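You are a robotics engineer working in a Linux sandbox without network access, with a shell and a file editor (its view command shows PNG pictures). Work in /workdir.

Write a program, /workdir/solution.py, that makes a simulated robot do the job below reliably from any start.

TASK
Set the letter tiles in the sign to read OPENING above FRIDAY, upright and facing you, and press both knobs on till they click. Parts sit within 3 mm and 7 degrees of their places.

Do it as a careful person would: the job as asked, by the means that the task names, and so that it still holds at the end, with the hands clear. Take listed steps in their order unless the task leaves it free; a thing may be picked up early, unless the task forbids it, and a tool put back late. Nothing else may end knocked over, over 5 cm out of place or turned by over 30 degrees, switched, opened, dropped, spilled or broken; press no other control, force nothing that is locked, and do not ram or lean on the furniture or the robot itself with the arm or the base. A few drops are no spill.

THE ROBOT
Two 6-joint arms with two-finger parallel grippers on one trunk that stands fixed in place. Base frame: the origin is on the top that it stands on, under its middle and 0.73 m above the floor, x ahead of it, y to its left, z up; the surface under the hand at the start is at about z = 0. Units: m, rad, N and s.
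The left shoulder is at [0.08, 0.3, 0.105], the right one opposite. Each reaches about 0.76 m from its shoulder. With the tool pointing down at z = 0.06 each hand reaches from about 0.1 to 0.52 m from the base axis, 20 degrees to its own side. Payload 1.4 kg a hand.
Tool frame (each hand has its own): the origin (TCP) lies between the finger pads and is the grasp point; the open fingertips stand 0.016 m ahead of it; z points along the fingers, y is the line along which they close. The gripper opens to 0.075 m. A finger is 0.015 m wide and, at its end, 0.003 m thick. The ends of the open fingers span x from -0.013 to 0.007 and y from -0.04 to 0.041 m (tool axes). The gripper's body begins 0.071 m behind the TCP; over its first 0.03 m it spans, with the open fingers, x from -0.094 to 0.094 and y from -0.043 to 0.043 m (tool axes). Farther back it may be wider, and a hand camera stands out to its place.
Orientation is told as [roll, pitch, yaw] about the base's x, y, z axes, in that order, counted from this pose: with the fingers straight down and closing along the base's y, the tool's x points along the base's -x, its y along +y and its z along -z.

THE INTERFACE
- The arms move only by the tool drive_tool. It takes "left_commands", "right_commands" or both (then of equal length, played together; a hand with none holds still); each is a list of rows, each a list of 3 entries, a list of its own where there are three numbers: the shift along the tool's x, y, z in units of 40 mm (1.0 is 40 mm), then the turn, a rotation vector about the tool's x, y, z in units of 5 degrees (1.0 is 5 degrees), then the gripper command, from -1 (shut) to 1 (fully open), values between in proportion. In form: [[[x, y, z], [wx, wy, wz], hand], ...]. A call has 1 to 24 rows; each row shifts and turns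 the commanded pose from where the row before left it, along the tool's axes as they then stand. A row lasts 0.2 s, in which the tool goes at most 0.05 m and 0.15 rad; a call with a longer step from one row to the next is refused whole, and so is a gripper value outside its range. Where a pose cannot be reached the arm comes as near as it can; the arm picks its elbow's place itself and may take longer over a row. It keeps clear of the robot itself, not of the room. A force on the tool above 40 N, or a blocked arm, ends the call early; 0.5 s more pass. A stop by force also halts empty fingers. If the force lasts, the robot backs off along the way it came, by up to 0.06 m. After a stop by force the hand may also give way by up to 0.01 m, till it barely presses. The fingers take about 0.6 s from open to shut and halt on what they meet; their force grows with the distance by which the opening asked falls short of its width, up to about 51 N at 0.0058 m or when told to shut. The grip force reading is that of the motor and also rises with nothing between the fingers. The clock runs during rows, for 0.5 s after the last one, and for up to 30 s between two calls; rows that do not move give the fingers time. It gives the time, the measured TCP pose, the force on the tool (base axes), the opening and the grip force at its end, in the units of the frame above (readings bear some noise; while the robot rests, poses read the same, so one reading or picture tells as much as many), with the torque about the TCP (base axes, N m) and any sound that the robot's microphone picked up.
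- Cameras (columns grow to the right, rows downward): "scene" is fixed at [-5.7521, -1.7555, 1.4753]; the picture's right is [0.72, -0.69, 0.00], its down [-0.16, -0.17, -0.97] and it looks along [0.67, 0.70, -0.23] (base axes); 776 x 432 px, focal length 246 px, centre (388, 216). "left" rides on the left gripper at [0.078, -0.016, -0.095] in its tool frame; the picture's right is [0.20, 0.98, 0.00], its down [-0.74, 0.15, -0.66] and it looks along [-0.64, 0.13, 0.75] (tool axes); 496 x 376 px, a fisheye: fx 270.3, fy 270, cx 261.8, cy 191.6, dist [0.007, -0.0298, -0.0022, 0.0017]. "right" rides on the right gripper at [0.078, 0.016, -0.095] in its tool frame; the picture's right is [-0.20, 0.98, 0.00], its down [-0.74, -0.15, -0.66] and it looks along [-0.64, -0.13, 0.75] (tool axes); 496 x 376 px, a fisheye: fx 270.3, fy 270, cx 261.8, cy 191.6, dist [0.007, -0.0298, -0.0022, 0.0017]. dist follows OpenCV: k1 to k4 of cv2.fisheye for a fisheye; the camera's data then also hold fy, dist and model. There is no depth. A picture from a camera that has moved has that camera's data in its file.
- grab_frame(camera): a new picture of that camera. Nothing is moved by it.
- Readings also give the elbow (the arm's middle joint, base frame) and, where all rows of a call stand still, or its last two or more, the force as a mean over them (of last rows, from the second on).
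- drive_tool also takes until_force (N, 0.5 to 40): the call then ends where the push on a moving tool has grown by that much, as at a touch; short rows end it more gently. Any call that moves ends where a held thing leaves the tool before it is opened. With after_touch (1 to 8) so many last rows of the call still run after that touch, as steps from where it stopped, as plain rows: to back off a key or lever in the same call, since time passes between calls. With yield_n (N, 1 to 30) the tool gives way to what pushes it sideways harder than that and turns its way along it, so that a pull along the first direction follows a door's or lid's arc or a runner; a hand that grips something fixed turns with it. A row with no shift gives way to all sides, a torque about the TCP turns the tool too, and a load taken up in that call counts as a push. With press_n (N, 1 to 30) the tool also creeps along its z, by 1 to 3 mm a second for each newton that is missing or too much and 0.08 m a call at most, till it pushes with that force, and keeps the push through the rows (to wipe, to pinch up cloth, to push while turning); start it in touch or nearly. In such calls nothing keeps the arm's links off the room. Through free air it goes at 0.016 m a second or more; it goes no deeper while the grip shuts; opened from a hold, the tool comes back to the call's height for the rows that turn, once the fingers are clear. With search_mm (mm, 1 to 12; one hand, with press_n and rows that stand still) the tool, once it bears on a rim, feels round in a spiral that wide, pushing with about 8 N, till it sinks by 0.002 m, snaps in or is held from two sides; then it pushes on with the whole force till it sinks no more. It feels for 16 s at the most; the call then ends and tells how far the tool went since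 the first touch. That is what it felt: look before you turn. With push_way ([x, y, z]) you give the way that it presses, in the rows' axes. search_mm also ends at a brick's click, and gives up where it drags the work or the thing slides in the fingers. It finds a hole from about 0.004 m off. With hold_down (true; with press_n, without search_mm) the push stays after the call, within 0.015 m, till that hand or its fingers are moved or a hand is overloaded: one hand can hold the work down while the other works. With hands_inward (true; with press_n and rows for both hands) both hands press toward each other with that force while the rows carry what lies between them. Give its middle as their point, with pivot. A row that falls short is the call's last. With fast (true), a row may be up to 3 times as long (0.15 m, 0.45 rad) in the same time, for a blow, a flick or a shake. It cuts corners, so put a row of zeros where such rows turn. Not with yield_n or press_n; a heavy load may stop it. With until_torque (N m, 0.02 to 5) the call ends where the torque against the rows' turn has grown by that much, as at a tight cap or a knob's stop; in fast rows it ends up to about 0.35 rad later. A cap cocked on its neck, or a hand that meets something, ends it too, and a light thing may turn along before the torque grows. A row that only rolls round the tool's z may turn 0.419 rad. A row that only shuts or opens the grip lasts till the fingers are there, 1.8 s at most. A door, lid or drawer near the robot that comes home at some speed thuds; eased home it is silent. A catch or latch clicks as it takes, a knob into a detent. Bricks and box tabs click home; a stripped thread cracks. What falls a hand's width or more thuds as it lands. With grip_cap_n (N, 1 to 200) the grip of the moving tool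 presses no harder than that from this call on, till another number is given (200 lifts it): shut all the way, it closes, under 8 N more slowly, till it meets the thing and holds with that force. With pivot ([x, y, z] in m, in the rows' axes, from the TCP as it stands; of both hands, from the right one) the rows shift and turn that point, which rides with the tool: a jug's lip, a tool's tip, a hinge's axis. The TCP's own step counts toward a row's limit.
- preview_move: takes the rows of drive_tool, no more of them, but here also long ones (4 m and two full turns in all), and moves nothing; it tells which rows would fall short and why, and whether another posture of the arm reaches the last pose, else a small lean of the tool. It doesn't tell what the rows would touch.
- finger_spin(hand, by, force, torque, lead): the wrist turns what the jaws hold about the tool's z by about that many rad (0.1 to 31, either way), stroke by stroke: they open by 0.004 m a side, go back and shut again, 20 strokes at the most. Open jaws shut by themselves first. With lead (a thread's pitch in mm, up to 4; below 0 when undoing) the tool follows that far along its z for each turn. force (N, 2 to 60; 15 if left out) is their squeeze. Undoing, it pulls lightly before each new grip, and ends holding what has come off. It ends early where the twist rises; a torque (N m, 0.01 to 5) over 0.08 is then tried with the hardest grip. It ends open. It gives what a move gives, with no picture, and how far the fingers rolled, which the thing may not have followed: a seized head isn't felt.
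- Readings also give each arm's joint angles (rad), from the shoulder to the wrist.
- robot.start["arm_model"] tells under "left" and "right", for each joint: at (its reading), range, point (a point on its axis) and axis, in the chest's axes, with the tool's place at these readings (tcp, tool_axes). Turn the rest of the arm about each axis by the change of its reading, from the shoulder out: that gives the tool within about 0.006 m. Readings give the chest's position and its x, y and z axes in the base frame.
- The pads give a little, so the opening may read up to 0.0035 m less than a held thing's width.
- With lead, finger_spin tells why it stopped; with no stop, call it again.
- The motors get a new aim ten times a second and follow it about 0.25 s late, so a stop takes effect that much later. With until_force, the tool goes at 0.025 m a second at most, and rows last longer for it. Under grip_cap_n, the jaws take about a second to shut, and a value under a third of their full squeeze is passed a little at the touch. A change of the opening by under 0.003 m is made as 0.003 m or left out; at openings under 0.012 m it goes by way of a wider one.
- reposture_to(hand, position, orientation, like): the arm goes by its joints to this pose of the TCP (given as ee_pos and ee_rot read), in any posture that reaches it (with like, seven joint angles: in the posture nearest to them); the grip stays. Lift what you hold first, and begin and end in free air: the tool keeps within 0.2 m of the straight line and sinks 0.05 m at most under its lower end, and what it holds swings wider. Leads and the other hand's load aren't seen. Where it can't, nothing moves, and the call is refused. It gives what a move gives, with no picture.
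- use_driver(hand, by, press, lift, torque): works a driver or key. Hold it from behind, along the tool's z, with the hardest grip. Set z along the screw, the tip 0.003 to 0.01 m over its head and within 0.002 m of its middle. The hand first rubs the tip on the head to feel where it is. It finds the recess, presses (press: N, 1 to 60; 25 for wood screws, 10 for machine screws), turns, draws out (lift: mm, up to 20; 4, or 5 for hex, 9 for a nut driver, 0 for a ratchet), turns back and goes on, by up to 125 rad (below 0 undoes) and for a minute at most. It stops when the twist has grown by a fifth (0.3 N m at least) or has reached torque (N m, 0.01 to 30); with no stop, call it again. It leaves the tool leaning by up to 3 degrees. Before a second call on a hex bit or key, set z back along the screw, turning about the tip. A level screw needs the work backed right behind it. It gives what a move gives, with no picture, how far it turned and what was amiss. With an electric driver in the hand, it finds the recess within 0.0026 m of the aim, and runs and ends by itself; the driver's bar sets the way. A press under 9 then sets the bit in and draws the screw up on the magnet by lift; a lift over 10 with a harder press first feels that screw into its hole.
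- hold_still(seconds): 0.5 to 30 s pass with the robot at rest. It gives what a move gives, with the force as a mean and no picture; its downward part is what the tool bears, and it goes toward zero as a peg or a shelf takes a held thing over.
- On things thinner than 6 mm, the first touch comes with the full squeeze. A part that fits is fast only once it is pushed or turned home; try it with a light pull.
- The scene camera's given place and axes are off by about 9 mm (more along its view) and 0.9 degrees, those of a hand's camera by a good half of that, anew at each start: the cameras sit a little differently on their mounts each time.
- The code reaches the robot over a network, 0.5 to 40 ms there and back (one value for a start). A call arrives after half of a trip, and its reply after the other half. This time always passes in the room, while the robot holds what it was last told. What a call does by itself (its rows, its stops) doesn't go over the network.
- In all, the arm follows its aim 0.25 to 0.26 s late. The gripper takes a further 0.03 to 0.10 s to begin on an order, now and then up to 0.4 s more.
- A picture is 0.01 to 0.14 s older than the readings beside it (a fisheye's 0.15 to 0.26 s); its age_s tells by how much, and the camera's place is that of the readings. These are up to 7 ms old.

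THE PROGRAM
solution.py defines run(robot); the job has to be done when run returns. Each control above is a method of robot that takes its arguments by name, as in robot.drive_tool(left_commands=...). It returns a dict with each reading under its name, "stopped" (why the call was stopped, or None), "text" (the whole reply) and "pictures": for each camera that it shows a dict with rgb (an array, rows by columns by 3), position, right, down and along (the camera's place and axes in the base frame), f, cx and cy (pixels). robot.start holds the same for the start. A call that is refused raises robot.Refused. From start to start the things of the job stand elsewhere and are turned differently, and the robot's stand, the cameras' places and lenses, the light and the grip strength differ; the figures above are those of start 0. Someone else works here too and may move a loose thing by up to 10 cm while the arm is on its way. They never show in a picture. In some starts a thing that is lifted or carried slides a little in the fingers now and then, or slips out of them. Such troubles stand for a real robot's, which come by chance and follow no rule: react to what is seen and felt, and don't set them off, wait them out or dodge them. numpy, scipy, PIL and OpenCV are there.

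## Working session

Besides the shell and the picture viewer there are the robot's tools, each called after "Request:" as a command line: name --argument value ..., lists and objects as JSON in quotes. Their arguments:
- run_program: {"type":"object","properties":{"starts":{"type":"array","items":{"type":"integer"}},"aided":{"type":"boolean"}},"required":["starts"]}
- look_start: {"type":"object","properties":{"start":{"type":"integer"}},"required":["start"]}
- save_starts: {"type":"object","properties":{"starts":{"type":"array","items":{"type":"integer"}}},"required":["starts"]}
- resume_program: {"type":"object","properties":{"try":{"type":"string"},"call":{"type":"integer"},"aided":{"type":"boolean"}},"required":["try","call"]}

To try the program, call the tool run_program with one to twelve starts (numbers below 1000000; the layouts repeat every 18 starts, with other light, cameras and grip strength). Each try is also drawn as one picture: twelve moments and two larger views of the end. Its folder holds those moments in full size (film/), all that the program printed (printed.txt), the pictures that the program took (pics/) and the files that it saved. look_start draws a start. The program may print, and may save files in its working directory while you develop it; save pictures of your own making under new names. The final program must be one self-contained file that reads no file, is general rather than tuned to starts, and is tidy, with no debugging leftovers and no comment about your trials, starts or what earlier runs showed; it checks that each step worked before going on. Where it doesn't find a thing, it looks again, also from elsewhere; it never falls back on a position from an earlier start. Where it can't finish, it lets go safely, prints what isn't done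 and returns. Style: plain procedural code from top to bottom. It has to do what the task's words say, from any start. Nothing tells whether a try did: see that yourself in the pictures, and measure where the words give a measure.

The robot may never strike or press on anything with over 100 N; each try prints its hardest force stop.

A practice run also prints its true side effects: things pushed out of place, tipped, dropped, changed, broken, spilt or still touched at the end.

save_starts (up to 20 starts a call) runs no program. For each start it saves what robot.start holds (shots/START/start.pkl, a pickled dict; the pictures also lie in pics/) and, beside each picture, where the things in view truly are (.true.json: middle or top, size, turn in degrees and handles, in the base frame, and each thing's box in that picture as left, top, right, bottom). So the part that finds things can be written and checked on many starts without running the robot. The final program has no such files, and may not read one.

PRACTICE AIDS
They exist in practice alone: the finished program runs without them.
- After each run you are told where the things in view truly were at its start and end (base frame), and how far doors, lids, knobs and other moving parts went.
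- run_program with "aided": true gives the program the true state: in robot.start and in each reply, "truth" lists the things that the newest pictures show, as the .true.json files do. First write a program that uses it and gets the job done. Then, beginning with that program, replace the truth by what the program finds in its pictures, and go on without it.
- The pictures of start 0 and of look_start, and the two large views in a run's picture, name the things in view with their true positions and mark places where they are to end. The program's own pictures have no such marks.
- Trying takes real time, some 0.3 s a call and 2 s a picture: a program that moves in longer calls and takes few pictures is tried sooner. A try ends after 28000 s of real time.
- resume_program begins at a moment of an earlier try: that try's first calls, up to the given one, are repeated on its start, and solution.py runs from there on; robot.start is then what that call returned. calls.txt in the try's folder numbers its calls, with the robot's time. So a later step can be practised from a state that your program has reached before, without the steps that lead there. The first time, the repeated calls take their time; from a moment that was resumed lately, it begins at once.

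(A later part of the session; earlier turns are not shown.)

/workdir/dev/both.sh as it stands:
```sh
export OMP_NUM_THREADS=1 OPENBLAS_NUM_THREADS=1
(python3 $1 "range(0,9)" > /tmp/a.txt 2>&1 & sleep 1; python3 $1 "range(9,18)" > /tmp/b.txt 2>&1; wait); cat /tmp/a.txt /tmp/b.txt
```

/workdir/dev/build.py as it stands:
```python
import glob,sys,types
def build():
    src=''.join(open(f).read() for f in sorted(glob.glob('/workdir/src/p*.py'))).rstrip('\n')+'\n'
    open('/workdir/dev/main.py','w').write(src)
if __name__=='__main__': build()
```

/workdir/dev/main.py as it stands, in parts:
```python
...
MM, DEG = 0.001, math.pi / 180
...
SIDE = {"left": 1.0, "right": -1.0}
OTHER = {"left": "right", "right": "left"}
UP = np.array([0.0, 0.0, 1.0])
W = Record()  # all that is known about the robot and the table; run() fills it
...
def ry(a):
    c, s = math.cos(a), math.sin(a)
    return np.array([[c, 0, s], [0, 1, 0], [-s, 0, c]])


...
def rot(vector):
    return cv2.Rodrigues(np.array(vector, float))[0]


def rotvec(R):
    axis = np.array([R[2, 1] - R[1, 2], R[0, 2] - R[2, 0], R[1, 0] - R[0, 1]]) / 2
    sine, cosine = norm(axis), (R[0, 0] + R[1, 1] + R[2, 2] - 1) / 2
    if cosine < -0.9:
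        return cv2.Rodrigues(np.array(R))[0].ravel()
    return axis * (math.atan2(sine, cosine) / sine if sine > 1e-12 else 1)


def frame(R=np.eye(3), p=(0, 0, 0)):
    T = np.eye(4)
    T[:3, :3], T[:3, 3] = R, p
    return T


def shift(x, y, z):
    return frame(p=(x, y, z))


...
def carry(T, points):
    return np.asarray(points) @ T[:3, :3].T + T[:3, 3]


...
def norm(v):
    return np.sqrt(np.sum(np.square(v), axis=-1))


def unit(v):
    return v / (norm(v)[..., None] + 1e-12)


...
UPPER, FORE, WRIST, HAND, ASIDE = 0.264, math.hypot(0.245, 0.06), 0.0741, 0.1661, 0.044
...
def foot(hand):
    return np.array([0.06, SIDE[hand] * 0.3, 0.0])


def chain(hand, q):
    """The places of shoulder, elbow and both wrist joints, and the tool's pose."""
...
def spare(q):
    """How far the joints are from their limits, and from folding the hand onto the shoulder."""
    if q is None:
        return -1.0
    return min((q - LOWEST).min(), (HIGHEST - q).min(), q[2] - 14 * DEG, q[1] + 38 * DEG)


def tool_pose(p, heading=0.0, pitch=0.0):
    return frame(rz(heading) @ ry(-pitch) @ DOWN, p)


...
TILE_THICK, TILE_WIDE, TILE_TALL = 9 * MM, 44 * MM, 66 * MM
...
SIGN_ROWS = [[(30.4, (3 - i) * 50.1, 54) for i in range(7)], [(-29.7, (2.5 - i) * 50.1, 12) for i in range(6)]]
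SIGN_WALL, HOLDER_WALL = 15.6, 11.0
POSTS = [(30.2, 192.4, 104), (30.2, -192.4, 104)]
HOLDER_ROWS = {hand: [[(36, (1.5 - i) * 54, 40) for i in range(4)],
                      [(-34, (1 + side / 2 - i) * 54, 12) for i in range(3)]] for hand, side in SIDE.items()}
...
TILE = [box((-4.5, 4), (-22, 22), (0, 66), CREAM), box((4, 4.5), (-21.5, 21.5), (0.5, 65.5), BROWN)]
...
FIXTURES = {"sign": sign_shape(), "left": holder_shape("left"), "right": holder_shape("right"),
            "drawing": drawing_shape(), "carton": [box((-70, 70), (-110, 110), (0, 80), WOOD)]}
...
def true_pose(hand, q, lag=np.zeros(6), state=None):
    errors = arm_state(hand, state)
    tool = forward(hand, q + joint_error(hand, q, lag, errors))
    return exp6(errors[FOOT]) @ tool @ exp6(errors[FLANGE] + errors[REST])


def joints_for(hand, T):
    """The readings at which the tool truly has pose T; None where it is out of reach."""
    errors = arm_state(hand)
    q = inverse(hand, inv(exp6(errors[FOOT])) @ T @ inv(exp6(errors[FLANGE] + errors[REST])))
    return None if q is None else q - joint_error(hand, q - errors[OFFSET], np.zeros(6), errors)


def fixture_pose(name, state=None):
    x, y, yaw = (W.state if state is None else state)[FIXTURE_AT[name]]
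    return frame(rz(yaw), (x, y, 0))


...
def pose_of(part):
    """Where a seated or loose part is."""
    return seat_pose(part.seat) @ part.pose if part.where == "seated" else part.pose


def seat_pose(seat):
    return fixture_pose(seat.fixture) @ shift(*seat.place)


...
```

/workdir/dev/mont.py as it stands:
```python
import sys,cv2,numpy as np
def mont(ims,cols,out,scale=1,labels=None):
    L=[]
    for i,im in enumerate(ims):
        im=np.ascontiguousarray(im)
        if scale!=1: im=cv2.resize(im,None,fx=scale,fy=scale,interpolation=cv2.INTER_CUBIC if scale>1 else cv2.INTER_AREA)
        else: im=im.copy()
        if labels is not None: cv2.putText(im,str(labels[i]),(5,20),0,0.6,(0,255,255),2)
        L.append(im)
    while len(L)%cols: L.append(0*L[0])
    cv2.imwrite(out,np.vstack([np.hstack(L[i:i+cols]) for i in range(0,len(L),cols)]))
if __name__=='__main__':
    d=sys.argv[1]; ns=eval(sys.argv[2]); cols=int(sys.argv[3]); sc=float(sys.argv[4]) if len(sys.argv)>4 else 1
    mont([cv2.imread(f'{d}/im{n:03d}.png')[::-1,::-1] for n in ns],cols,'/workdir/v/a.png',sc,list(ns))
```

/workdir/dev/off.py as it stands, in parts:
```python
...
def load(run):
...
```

View /workdir/v/a.png

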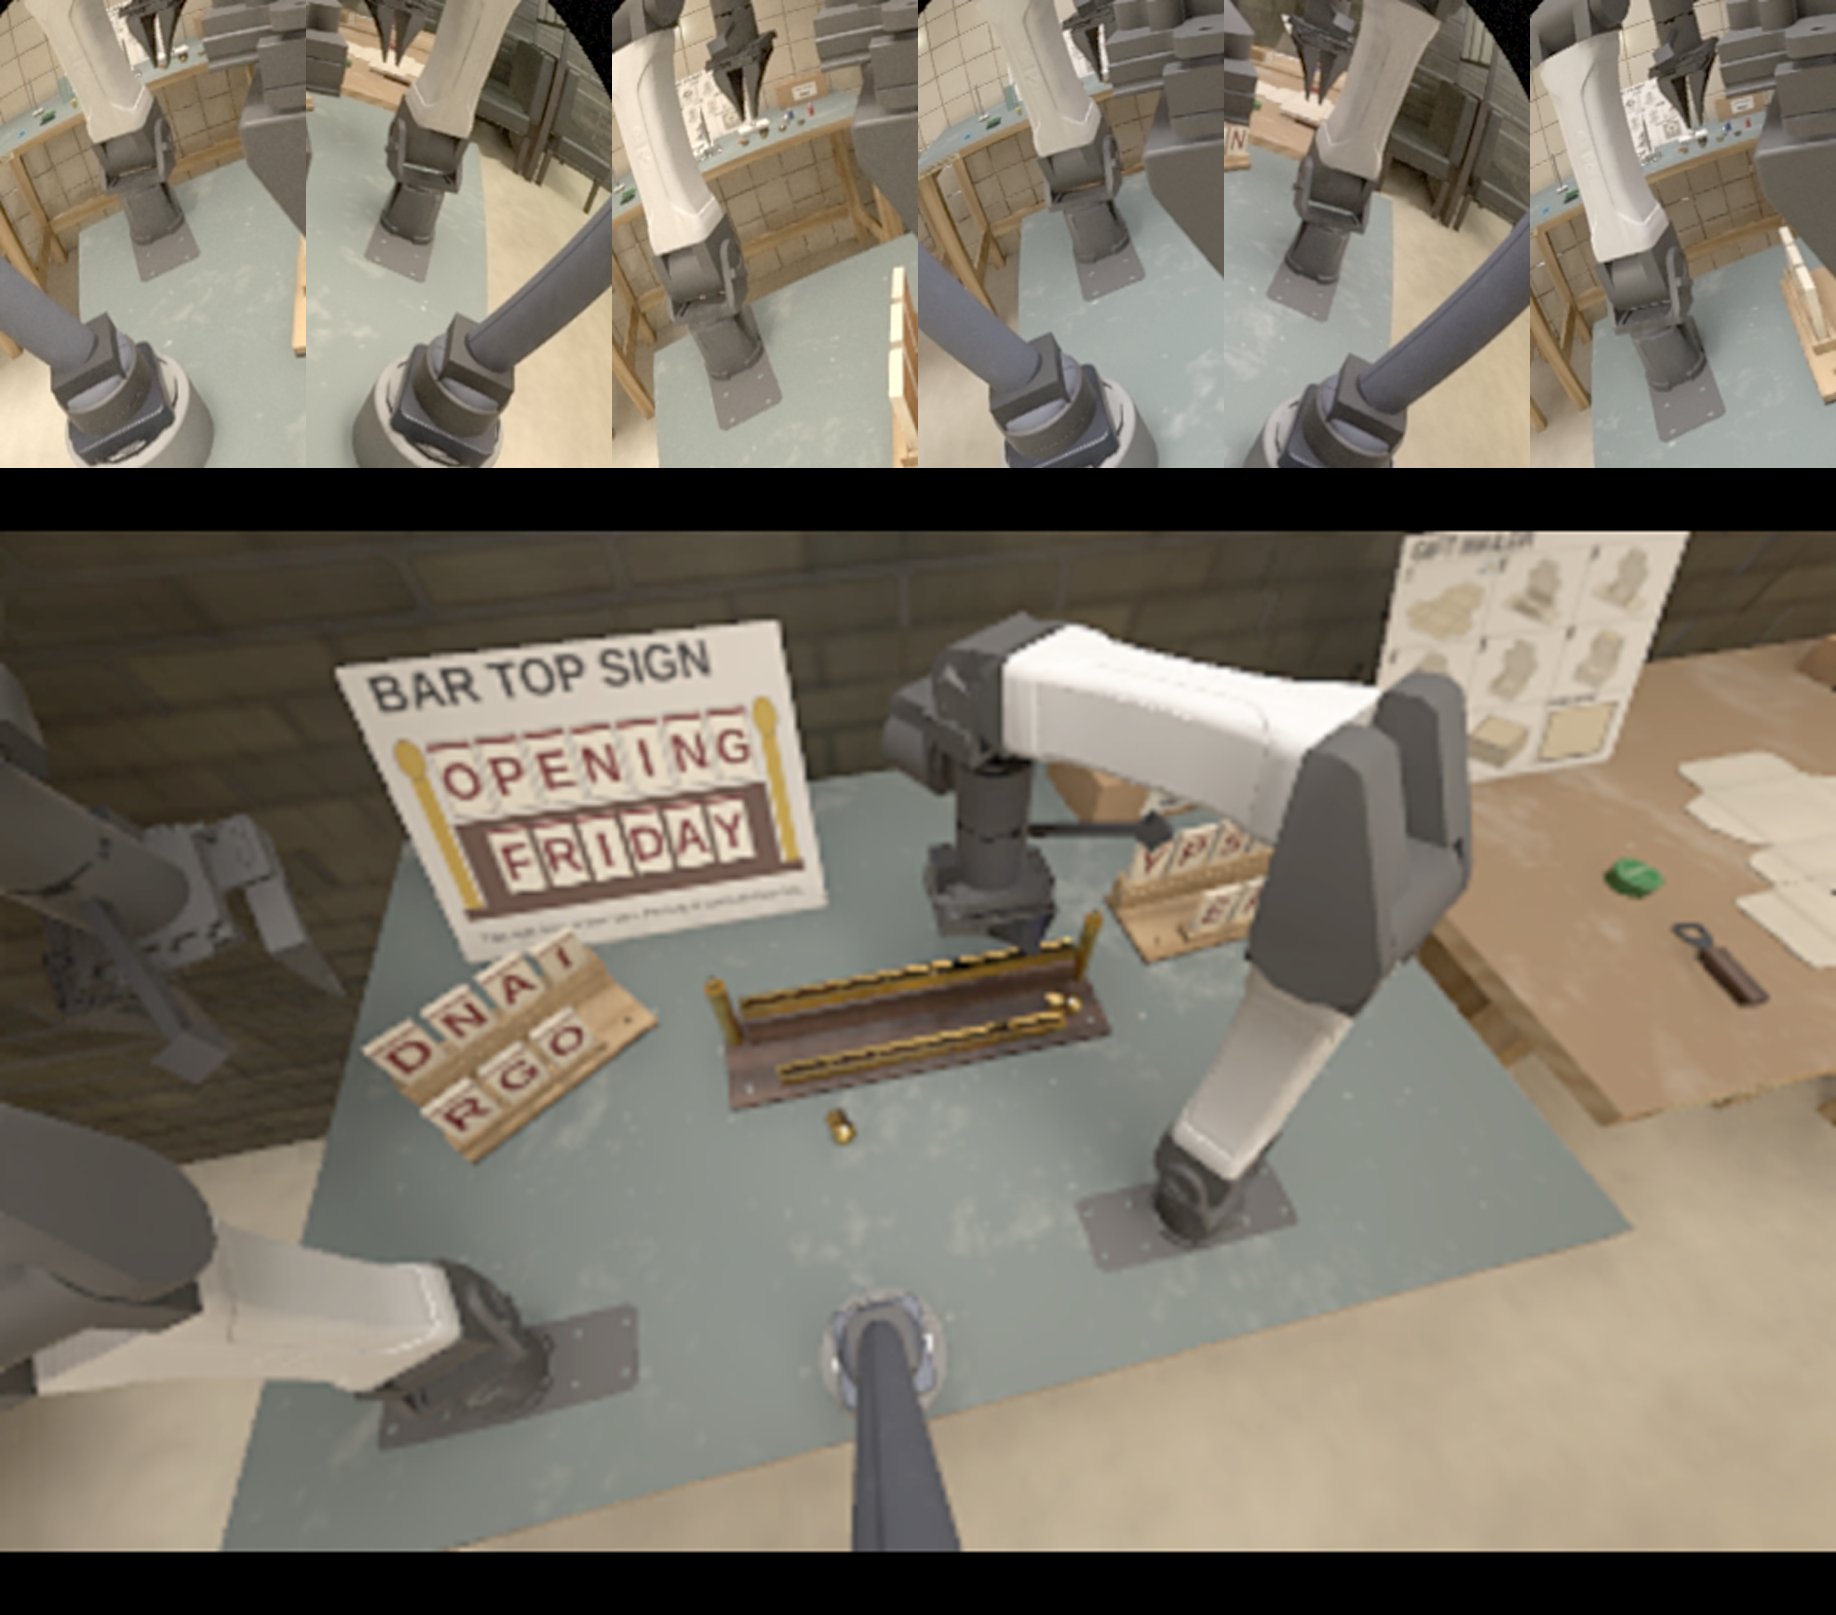

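```bash
cd /workdir/src; cat > p6_room.py <<'E'
# ---------------------------------------------------------------- keeping clear

def finger_balls():
    """One finger as balls (x, y, z, radius), its inner face at y = 0."""
    depths = [16, -4.5, -36.3, -57]
    balls = []
    for z in (14.5, 11, 7, 3, -2, -7, -13, -20, -28, -38, -50):
        far, near, inner, outer = (np.interp(-z, np.negative(depths), v) for v in
                                   ([-5.5, -24.3, -55.2, -70], [5.9, 4.1, 5.3, 9], [0, 0.6, 3.2, 1], [2.6, 6.9, 18.3, 31]))
        r = (outer - inner) / 2
        balls += [(x, inner + r, z, r) for x in np.linspace(far + r, near - r, 2 + int((near - far) / max(8, 2 * r)))]
    return np.array(balls) * MM


FINGER_BALLS = finger_balls()
BODY_BALLS = np.array([(x, y, -83, 18) for x in (-78, -55, -32, -10) for y in (-31, -10, 10, 31)]
                      + [(-44, 0, z, 33) for z in (-115, -140)] + [(84, 0, -102, 9), (50, 0, -118, 12)]) * MM
TILE_BALLS = np.array([(0, y, z, 4.5) for y in (-18.5, -9, 0, 9, 18.5) for z in (3.5, 12, 22, 33, 44, 54, 62.5)]) * MM
KNOB_BALLS = np.array([(0, 0, 0, 12), (0, 0, -16, 10)]) * MM


def block(T, xs, ys, zs):
    """An obstacle: a box given in millimetres in frame T, as its pose and half sizes."""
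    spans = np.array([xs, ys, zs]) * MM
    return T @ shift(*spans.mean(1)), np.ptp(spans, axis=1) / 2


def fixture_blocks(name):
    T = fixture_pose(name)
    if name == "drawing":
        return [block(T @ shift(-0.096, 0, 0) @ frame(ry(34.8 * DEG)), (0, 60), (-212, 212), (0, 323))]
    blocks = [block(T, *np.transpose([part.points.min(0), part.points.max(0)]) / MM) for part in FIXTURES[name][:2]]
    if name == "sign":
        blocks += [block(T, (x - 8.5, x + 8.5), (y - 8.5, y + 8.5), (12, z + 12)) for x, y, z in POSTS]
    for row in SIGN_ROWS if name == "sign" else HOLDER_ROWS.get(name, []):
        x, _, z = row[0]
        wall = SIGN_WALL if name == "sign" else HOLDER_WALL
        blocks.append(block(T, (x - 9.5, x + 9.5), (row[-1][1] - 27, row[0][1] + 27), (z, z + wall)))
    return blocks


def part_block(part, pose):
    return block(pose, *((-4.5, 4.5), (-22, 22), (0, 66)) if part.shape is TILE else ((-11, 11), (-11, 11), (-24, 12)))


def obstacles(hand, without=(), more=()):
    """All that a hand must not touch: table, fixtures, parts, the robot's own stand and its other arm."""
    blocks = [block(np.eye(4), (-2000, 2000), (-2000, 2000), (-100, 0)),
              block(np.eye(4), (-140, -20), (-60, 60), (0, 700)),
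              block(shift(*foot(hand)), (-45, 45), (-45, 45), (0, 160))]
    joints, tool = chain(OTHER[hand], W.q[OTHER[hand]])
    for a, b in zip((foot(OTHER[hand]),) + joints, joints):
        z = unit(b - a)
        x = unit(np.cross((0.01, 1, 0), z))
        blocks.append(block(frame(np.transpose([x, np.cross(z, x), z]), a), (-55, 55), (-55, 55), (-50, norm(b - a) / MM + 50)))
    blocks.append(block(tool, (-105, 110), (-80, 80), (-170, 25)))
    for name in sorted(W.found):
        blocks += fixture_blocks(name)
    blocks += [part_block(part, pose_of(part)) for part in W.parts
               if part.where in ("seated", "loose") and not any(part is other for other in without)]
    poses, halves = (np.array(v) for v in zip(*blocks, *more))
    return Record(middles=poses[:, :3, 3], axes=poses[:, :3, :3], halves=halves)


def hand_balls(hand, opening):
    fingers = [FINGER_BALLS * (1, k, 1, 1) + (0, k * opening / 2, 0, 0) for k in (-1, 1)]
    return np.concatenate(fingers + [BODY_BALLS, [(0.084, -SIDE[hand] * 0.016, -0.102, 0.021)]])


def part_balls(part, pose):
    balls = TILE_BALLS if part.shape is TILE else KNOB_BALLS
    return np.c_[carry(pose, balls[:, :3]), balls[:, 3]]


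def gap(room, T, balls):
    """The least distance from some balls, given in frame T, to the obstacles."""
    points = carry(T, balls[:, :3])
    middle = points.mean(0)
    off = np.abs(np.einsum("mk,mkj->mj", middle - room.middles, room.axes)) - room.halves
    near = norm(off.clip(0, None)) < (norm(points - middle) + balls[:, 3]).max() + 0.04
    if not near.any():
        return 0.04
    off = np.abs((points[None] - room.middles[near, None]) @ room.axes[near]) - room.halves[near, None]
    return min(0.04, (norm(off.clip(0, None)) + off.max(-1).clip(None, 0) - balls[:, 3]).min())


def arm_gap(room, hand, q, balls):
    """The least distance from the arm and all it carries to the obstacles and to its own upper arm."""
    (shoulder, elbow, bend, wrist), tool = chain(hand, q)
    links = np.array([(*point, 0.048) for point in (wrist, bend, (bend + elbow) / 2, elbow)])
    points, way = carry(tool, balls[:, :3]) - shoulder, unit(elbow - shoulder)
    own = (norm(points - np.outer((points @ way).clip(0, UPPER), way)) - balls[:, 3]).min() - 0.045
    return min(own, gap(room, np.eye(4), links), gap(room, true_pose(hand, q), balls))


def column(hand, T, pivot, axis, heights, slack=3 * DEG):
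    """Tool poses straight above T, each leaning about the axis through the pivot as little as the arm's reach asks.

    The list ends where the reach does.
    """
    toward = np.cross(axis, UP) @ (foot(hand) - pivot)
    poses, lean = [], 0.0
    for height in heights:
        while lean < 42 * DEG:
            pose = shift(*(pivot + height * UP)) @ frame(rot(axis * math.copysign(lean, toward))) @ shift(*-pivot) @ T
            if spare(joints_for(hand, pose)) > slack:
                poses.append(pose)
                break
            lean += 2 * DEG
        else:
            break
    return poses


E
cat > p8_plan.py <<'E'
# ---------------------------------------------------------------- planning the tiles' ways

PICK_OPENING = 28 * MM


def make_seats():
    W.seats = [Record(fixture=name, place=np.array(slot) * MM, wall=wall * MM, row=r, index=i, rows=rows)
               for name, rows, wall in [("sign", SIGN_ROWS, SIGN_WALL)] + [(h, HOLDER_ROWS[h], HOLDER_WALL) for h in SIDE]
               for r, row in enumerate(rows) for i, slot in enumerate(row)]


def face_grip(way, lean):
    """The tool in a tile's frame, gripping its faces near the top and heading to its left (1) or right (-1)."""
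    depth = 25 * MM
    aside = depth * (math.tan(lean) - math.tan(43 * DEG - lean)) / 2
    return tool_pose((0, way * aside, TILE_TALL - depth), way * math.pi / 2, lean) @ shift(0, 0, -0.016)


GRIPS = [(way, lean * DEG) for way in (1, -1) for lean in (0, 10, 20, 30, 40)]


E
cd ../dev; cat > t11.py <<'E'
from off import *
def setup(s):
    W.state,W.cov,W.mount,W.found=pickle.load(open(f'/tmp/sv{s}.pkl','rb')); W.state[:72]=0; make_seats()
    W.q={h:np.radians([-30,-15,100,80,90,0]) for h in SIDE}
    W.parts=[Record(shape=TILE,where='seated',seat=k,pose=np.eye(4)) for k in W.seats]
if __name__=='__main__':
  for s in eval(sys.argv[1]):
    setup(s); print('layout',s)
    for h in SIDE:
        out=[]
        for part in W.parts:
            k=part.seat; S=seat_pose(k); room=obstacles(h,[part]); o=''
            if k.fixture==OTHER[h]: continue
            for way in (1,-1):
                L=''
                for lean in (0,10,20,30,40):
                    G=face_grip(way,lean*DEG); c=column(h,S@G,S[:3,3],S[:3,1],[0,k.wall+0.008,0.045,0.078],2*DEG)
                    if len(c)<4: continue
                    tilt=[norm(rotvec((S@G)[:3,:3].T@T[:3,:3]))/DEG for T in c]
                    if tilt[0]>(0.1 if k.fixture=='sign' else 9) or tilt[1]>(4.5 if k.fixture=='sign' else 13): continue
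                    if min(arm_gap(room,h,joints_for(h,T),hand_balls(h,PICK_OPENING)) for T in c)<0.003: continue
                    L+=str(lean//10)
                o+=('+' if way>0 else '-')+L if L else ''
            out.append((o or '.')+(' |' if k.index==len(k.rows[k.row])-1 else ''))
        print('  ',h[0],' '.join(out))
E
time bash both.sh t11.py
```

```text
layout 0
   l -1234 -234 -3 . . . . | -012 -1234 -23 -3 . . | +012-01234 +01-01234 -0123 -0123 | +01-01234 +0-01234 -0123 |
   r +0123 +0123 +0123-0 +0123-01 +0123-012 +0123-0123 +012-0123 | +0123 +0123 +0123-0 +0123-01 +01234-0123 +012-0123 | +0123-01234 +0123-01234 +012-0123 +01-0123 | +0123-01234 +01-01234 +0-0123 |
layout 1
   l +0-01234 -01234 -0123 -0123 -123 -23 -3 | -01234 -01234 -0123 -0123 -0123 -123 | +0123 +0123 +012 +0123-0 | +0123 +01234 +01234 |
   r +3 +23 +123 +123 +0123 +01234 +01234-0 | +123 +0123 +0123 +0123 +01234 +01234 | +0123 +0123-0 +01234-01 +01234-012 | +0123 +01234-01 +01234-012 |
layout 2
   l -01234 -1234 -123 -23 -3 . . | -012 -01234 -0123 -123 -23 -3 | +0123-012 +0123-0123 +01-0123 +0-0123 | +0123-01 +012-012 +01-0123 |
   r +123 +0123 +0123 +0123 +0123-0 +01234-01 +01234-012 | +0123 +0123 +0123 +0123 +01234-0 +012-01 | +0-01234 -01234 -0123 -0123 | -01234 -01234 -0123 |
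layout 3
   l -01234 -1234 -123 -23 -3 . . | -012 -01234 -0123 -123 -23 -3 | +0123-01 +0123-0123 +012-0123 +0-0123 | +0123-0 +01-01 +0-0123 |
   r +123 +0123 +0123 +0123 +0123-0 +01234-01 +01234-012 | +0123 +0123 +0123 +0123 +01234-0 +01234-01 | +0123-01234 +0123-01234 +012-0123 +01-0123 | +0123-01234 +012-01234 +0-0123 |
layout 4
   l -01234 -01234 -123 -23 -3 . . | -01234 -01234 -0123 -123 -23 -3 | +01-01234 +0-01234 -0123 -0123 | +01-01234 -01234 -0123 |
   r +123 +0123 +0123 +0123 +0123-0 +01234-01 +01234-012 | +0123 +0123 +0123 +0123 +01234-0 +01234-01 | +01-01234 +0-01234 -0123 -0123 | -01234 -01234 -0123 |
layout 5
   l -01234 -1234 -123 -23 -3 . . | -01234 -01234 -0123 -123 -23 -3 | +0123-01 +0123-012 +012-0123 +0-0123 | +0123-0 +0 -012 |
   r +123 +123 +0123 +0123 +0123-0 +01234-01 +01234-012 | +0123 +0123 +0123 +0123 +01234-0 +01234-01 | +0-01234 -0123 -0123 -0123 | -01234 -01234 -0123 |
layout 6
   l +0123-012 +0123-0123 +012-0123 +01-0123 +0-0123 -0123 -0123 | +0123-012 +0123-01234 +01-0123 +0-0123 -0123 -0123 | +0123 +0123 +01234 +01234 | +0123 +01234 +01234 |
   r . . . . +3 +234 +1234 | . . +3 +23 +1234 +01234 | +0123 +0123 +01234 +01234 | +0123 +01234 +01234 |
layout 7
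   l -01234 -01234 -123 -23 -3 . . | -01234 -01234 -0123 -123 -23 -3 | +0123-01234 +0123-01234 +0123-0123 +01-0123 | +0123-0123 +01234-01234 +012-0123 |
   r +123 +0123 +0123 +0123 +0123-0 +01234-01 +01234-012 | +0123 +0123 +0123 +0123 +01234-0 +01234-01 | +0-0123 -01234 -0123 -0123 | -01234 -01234 -0123 |
layout 8
   l -1234 -234 -3 . . . . | -012 -1234 -23 -3 . . | +0123-01234 +012-01234 +01-0123 -0123 | +0123-0123 +01-01234 +0-0123 |
   r +0123 +0123 +0123-0 +0123-01 +0123-012 +01234-0123 +012-0123 | +0123 +0123 +0123-0 +0123-01 +01234-0123 +0123-0123 | +01-01234 +0-0123 -0123 -0123 | -01234 -01234 -0123 |
layout 9
   l -1234 -234 -3 . . . . | -01234 -1234 -23 -3 . . | +0123-01234 +0123-01234 +012-0123 +01-0123 | +0123-01234 +0123-01234 +012-0123 |
   r +0123 +0123 +0123-0 +0123-01 +0123-012 +01234-0123 +012-0123 | +0123 +0123 +0123-0 +0123-01 +01234-0123 +0123-0123 | +0123-01234 +0123-01234 +012-0123 +01-0123 | +0123-01234 +01-01234 +0-0123 |
layout 10
   l -1234 -1234 -23 -3 . . . | -01234 -01234 -123 -23 -3 . | +0123 +0123-01 +01234-012 +012-0123 | +0123 +01234-0 +012-0 |
   r +123 +0123 +0123 +0123-0 +0123-01 +01234-012 +01234-0123 | +0123 +0123 +0123 +0123-0 +01234-01 +01234-0123 | -01234 -01234 -0123 -0123 | -01234 -01234 -123 |
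layout 11
   l -01234 -1234 -123 -23 -3 . . | -01234 -01234 -0123 -123 -23 -3 | +0123-0123 +0123-01234 +01234-0123 +0123-0123 | +0123-012 +01234-0123 +012-0123 |
   r +123 +123 +0123 +0123 +0123-0 +01234-01 +01234-0123 | +0123 +0123 +0123 +0123 +01234-0 +01234-012 | +0123-01234 +0123-01234 +012-0123 +01-0123 | +0123-01234 +012-01234 +0-0123 |
layout 12
   l -01234 -1234 -23 -3 . . . | -01234 -1234 -123 -3 . . | +0123-01234 +0123-01234 +01-0123 +0-0123 | +0123-01234 +012-01234 +01-0123 |
   r +0123 +0123 +0123 +0123 +0123-0 +01-0 +0-012 | +0123 +0123 +0123 +01 . . | -012 -012 -0123 -0123 | -0123 -01234 -0123 |
layout 13
   l -1234 -234 -3 . . . . | -012 -1234 -23 -3 . . | +0123-0123 +0123-01234 +01-0123 +0-0123 | +0123-0123 +012-01234 +01-0123 |
   r +0123 +0123 +0123-0 +0123-01 +0123-012 +01234-0123 +012-0123 | +0123 +0123 +0123-0 +0123-01 +01234-012 +012-0123 | +012-01234 +01-01234 +0-123 -23 | +01-01234 +0-01234 -0123 |
layout 14
   l +0-01234 -01234 -0123 -123 -123 -23 -3 | -01234 -01234 -0123 -0123 -0123 -123 | +0123-012 +0123-01234 +01234-0123 +0123-0123 | +0123-012 +01234-0123 +01234-0123 |
   r +3 +23 +123 +123 +0123 +01234 +01234-0 | +123 +0123 +0123 +0123 +01234 +01234 | +0123 +0123-0 +01234-012 +01234-0123 | +0123-0 +01234-01 +01234-0123 |
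layout 15
   l +0123-012 +0123-01234 +012-0123 +01-0123 +0-0123 -0123 -0123 | +0123-012 +0123-01234 +01-0123 +0-0123 -0123 -0123 | +0123 +0123 +01234 +01234 | +0123 +01234 +01234 |
   r . . . . +3 +234 +1234 | . . +3 +23 +1234 +012 | +0123-01 +0123-012 +01234-0123 +0123-0123 | +0123-01 +01234-0123 +012-0123 |
layout 16
   l +0-01234 -01234 -0123 -123 -123 -23 -3 | -01234 -01234 -0123 -0123 -0123 -123 | +0123-012 +0123-01234 +01234-0123 +012-0123 | +0123-012 +01234-0123 +0123-0123 |
   r +3 +23 +123 +0123 +0123 +01234 +01234-0 | +123 +0123 +0123 +0123 +01234 +01234 | +0123 +0123 +01234 +01234 | +0123 +01234 +01234 |
layout 17
   l +0-01234 -01234 -0123 -123 -123 -23 -3 | -012 -01234 -0123 -0123 -0123 -123 | +0123 +0123 +01234 +01234-0 | +0123 +01234 +0123 |
   r +3 +23 +123 +123 +0123 +01234 +01234-0 | +123 +0123 +0123 +0123 +01234 +01234 | +0123-0123 +0123-01234 +01234-0123 +012-0123 | +0123-01234 +0123-01234 +012-0123 |
real	0m8.407s
user	0m14.782s
sys	0m0.097s
```

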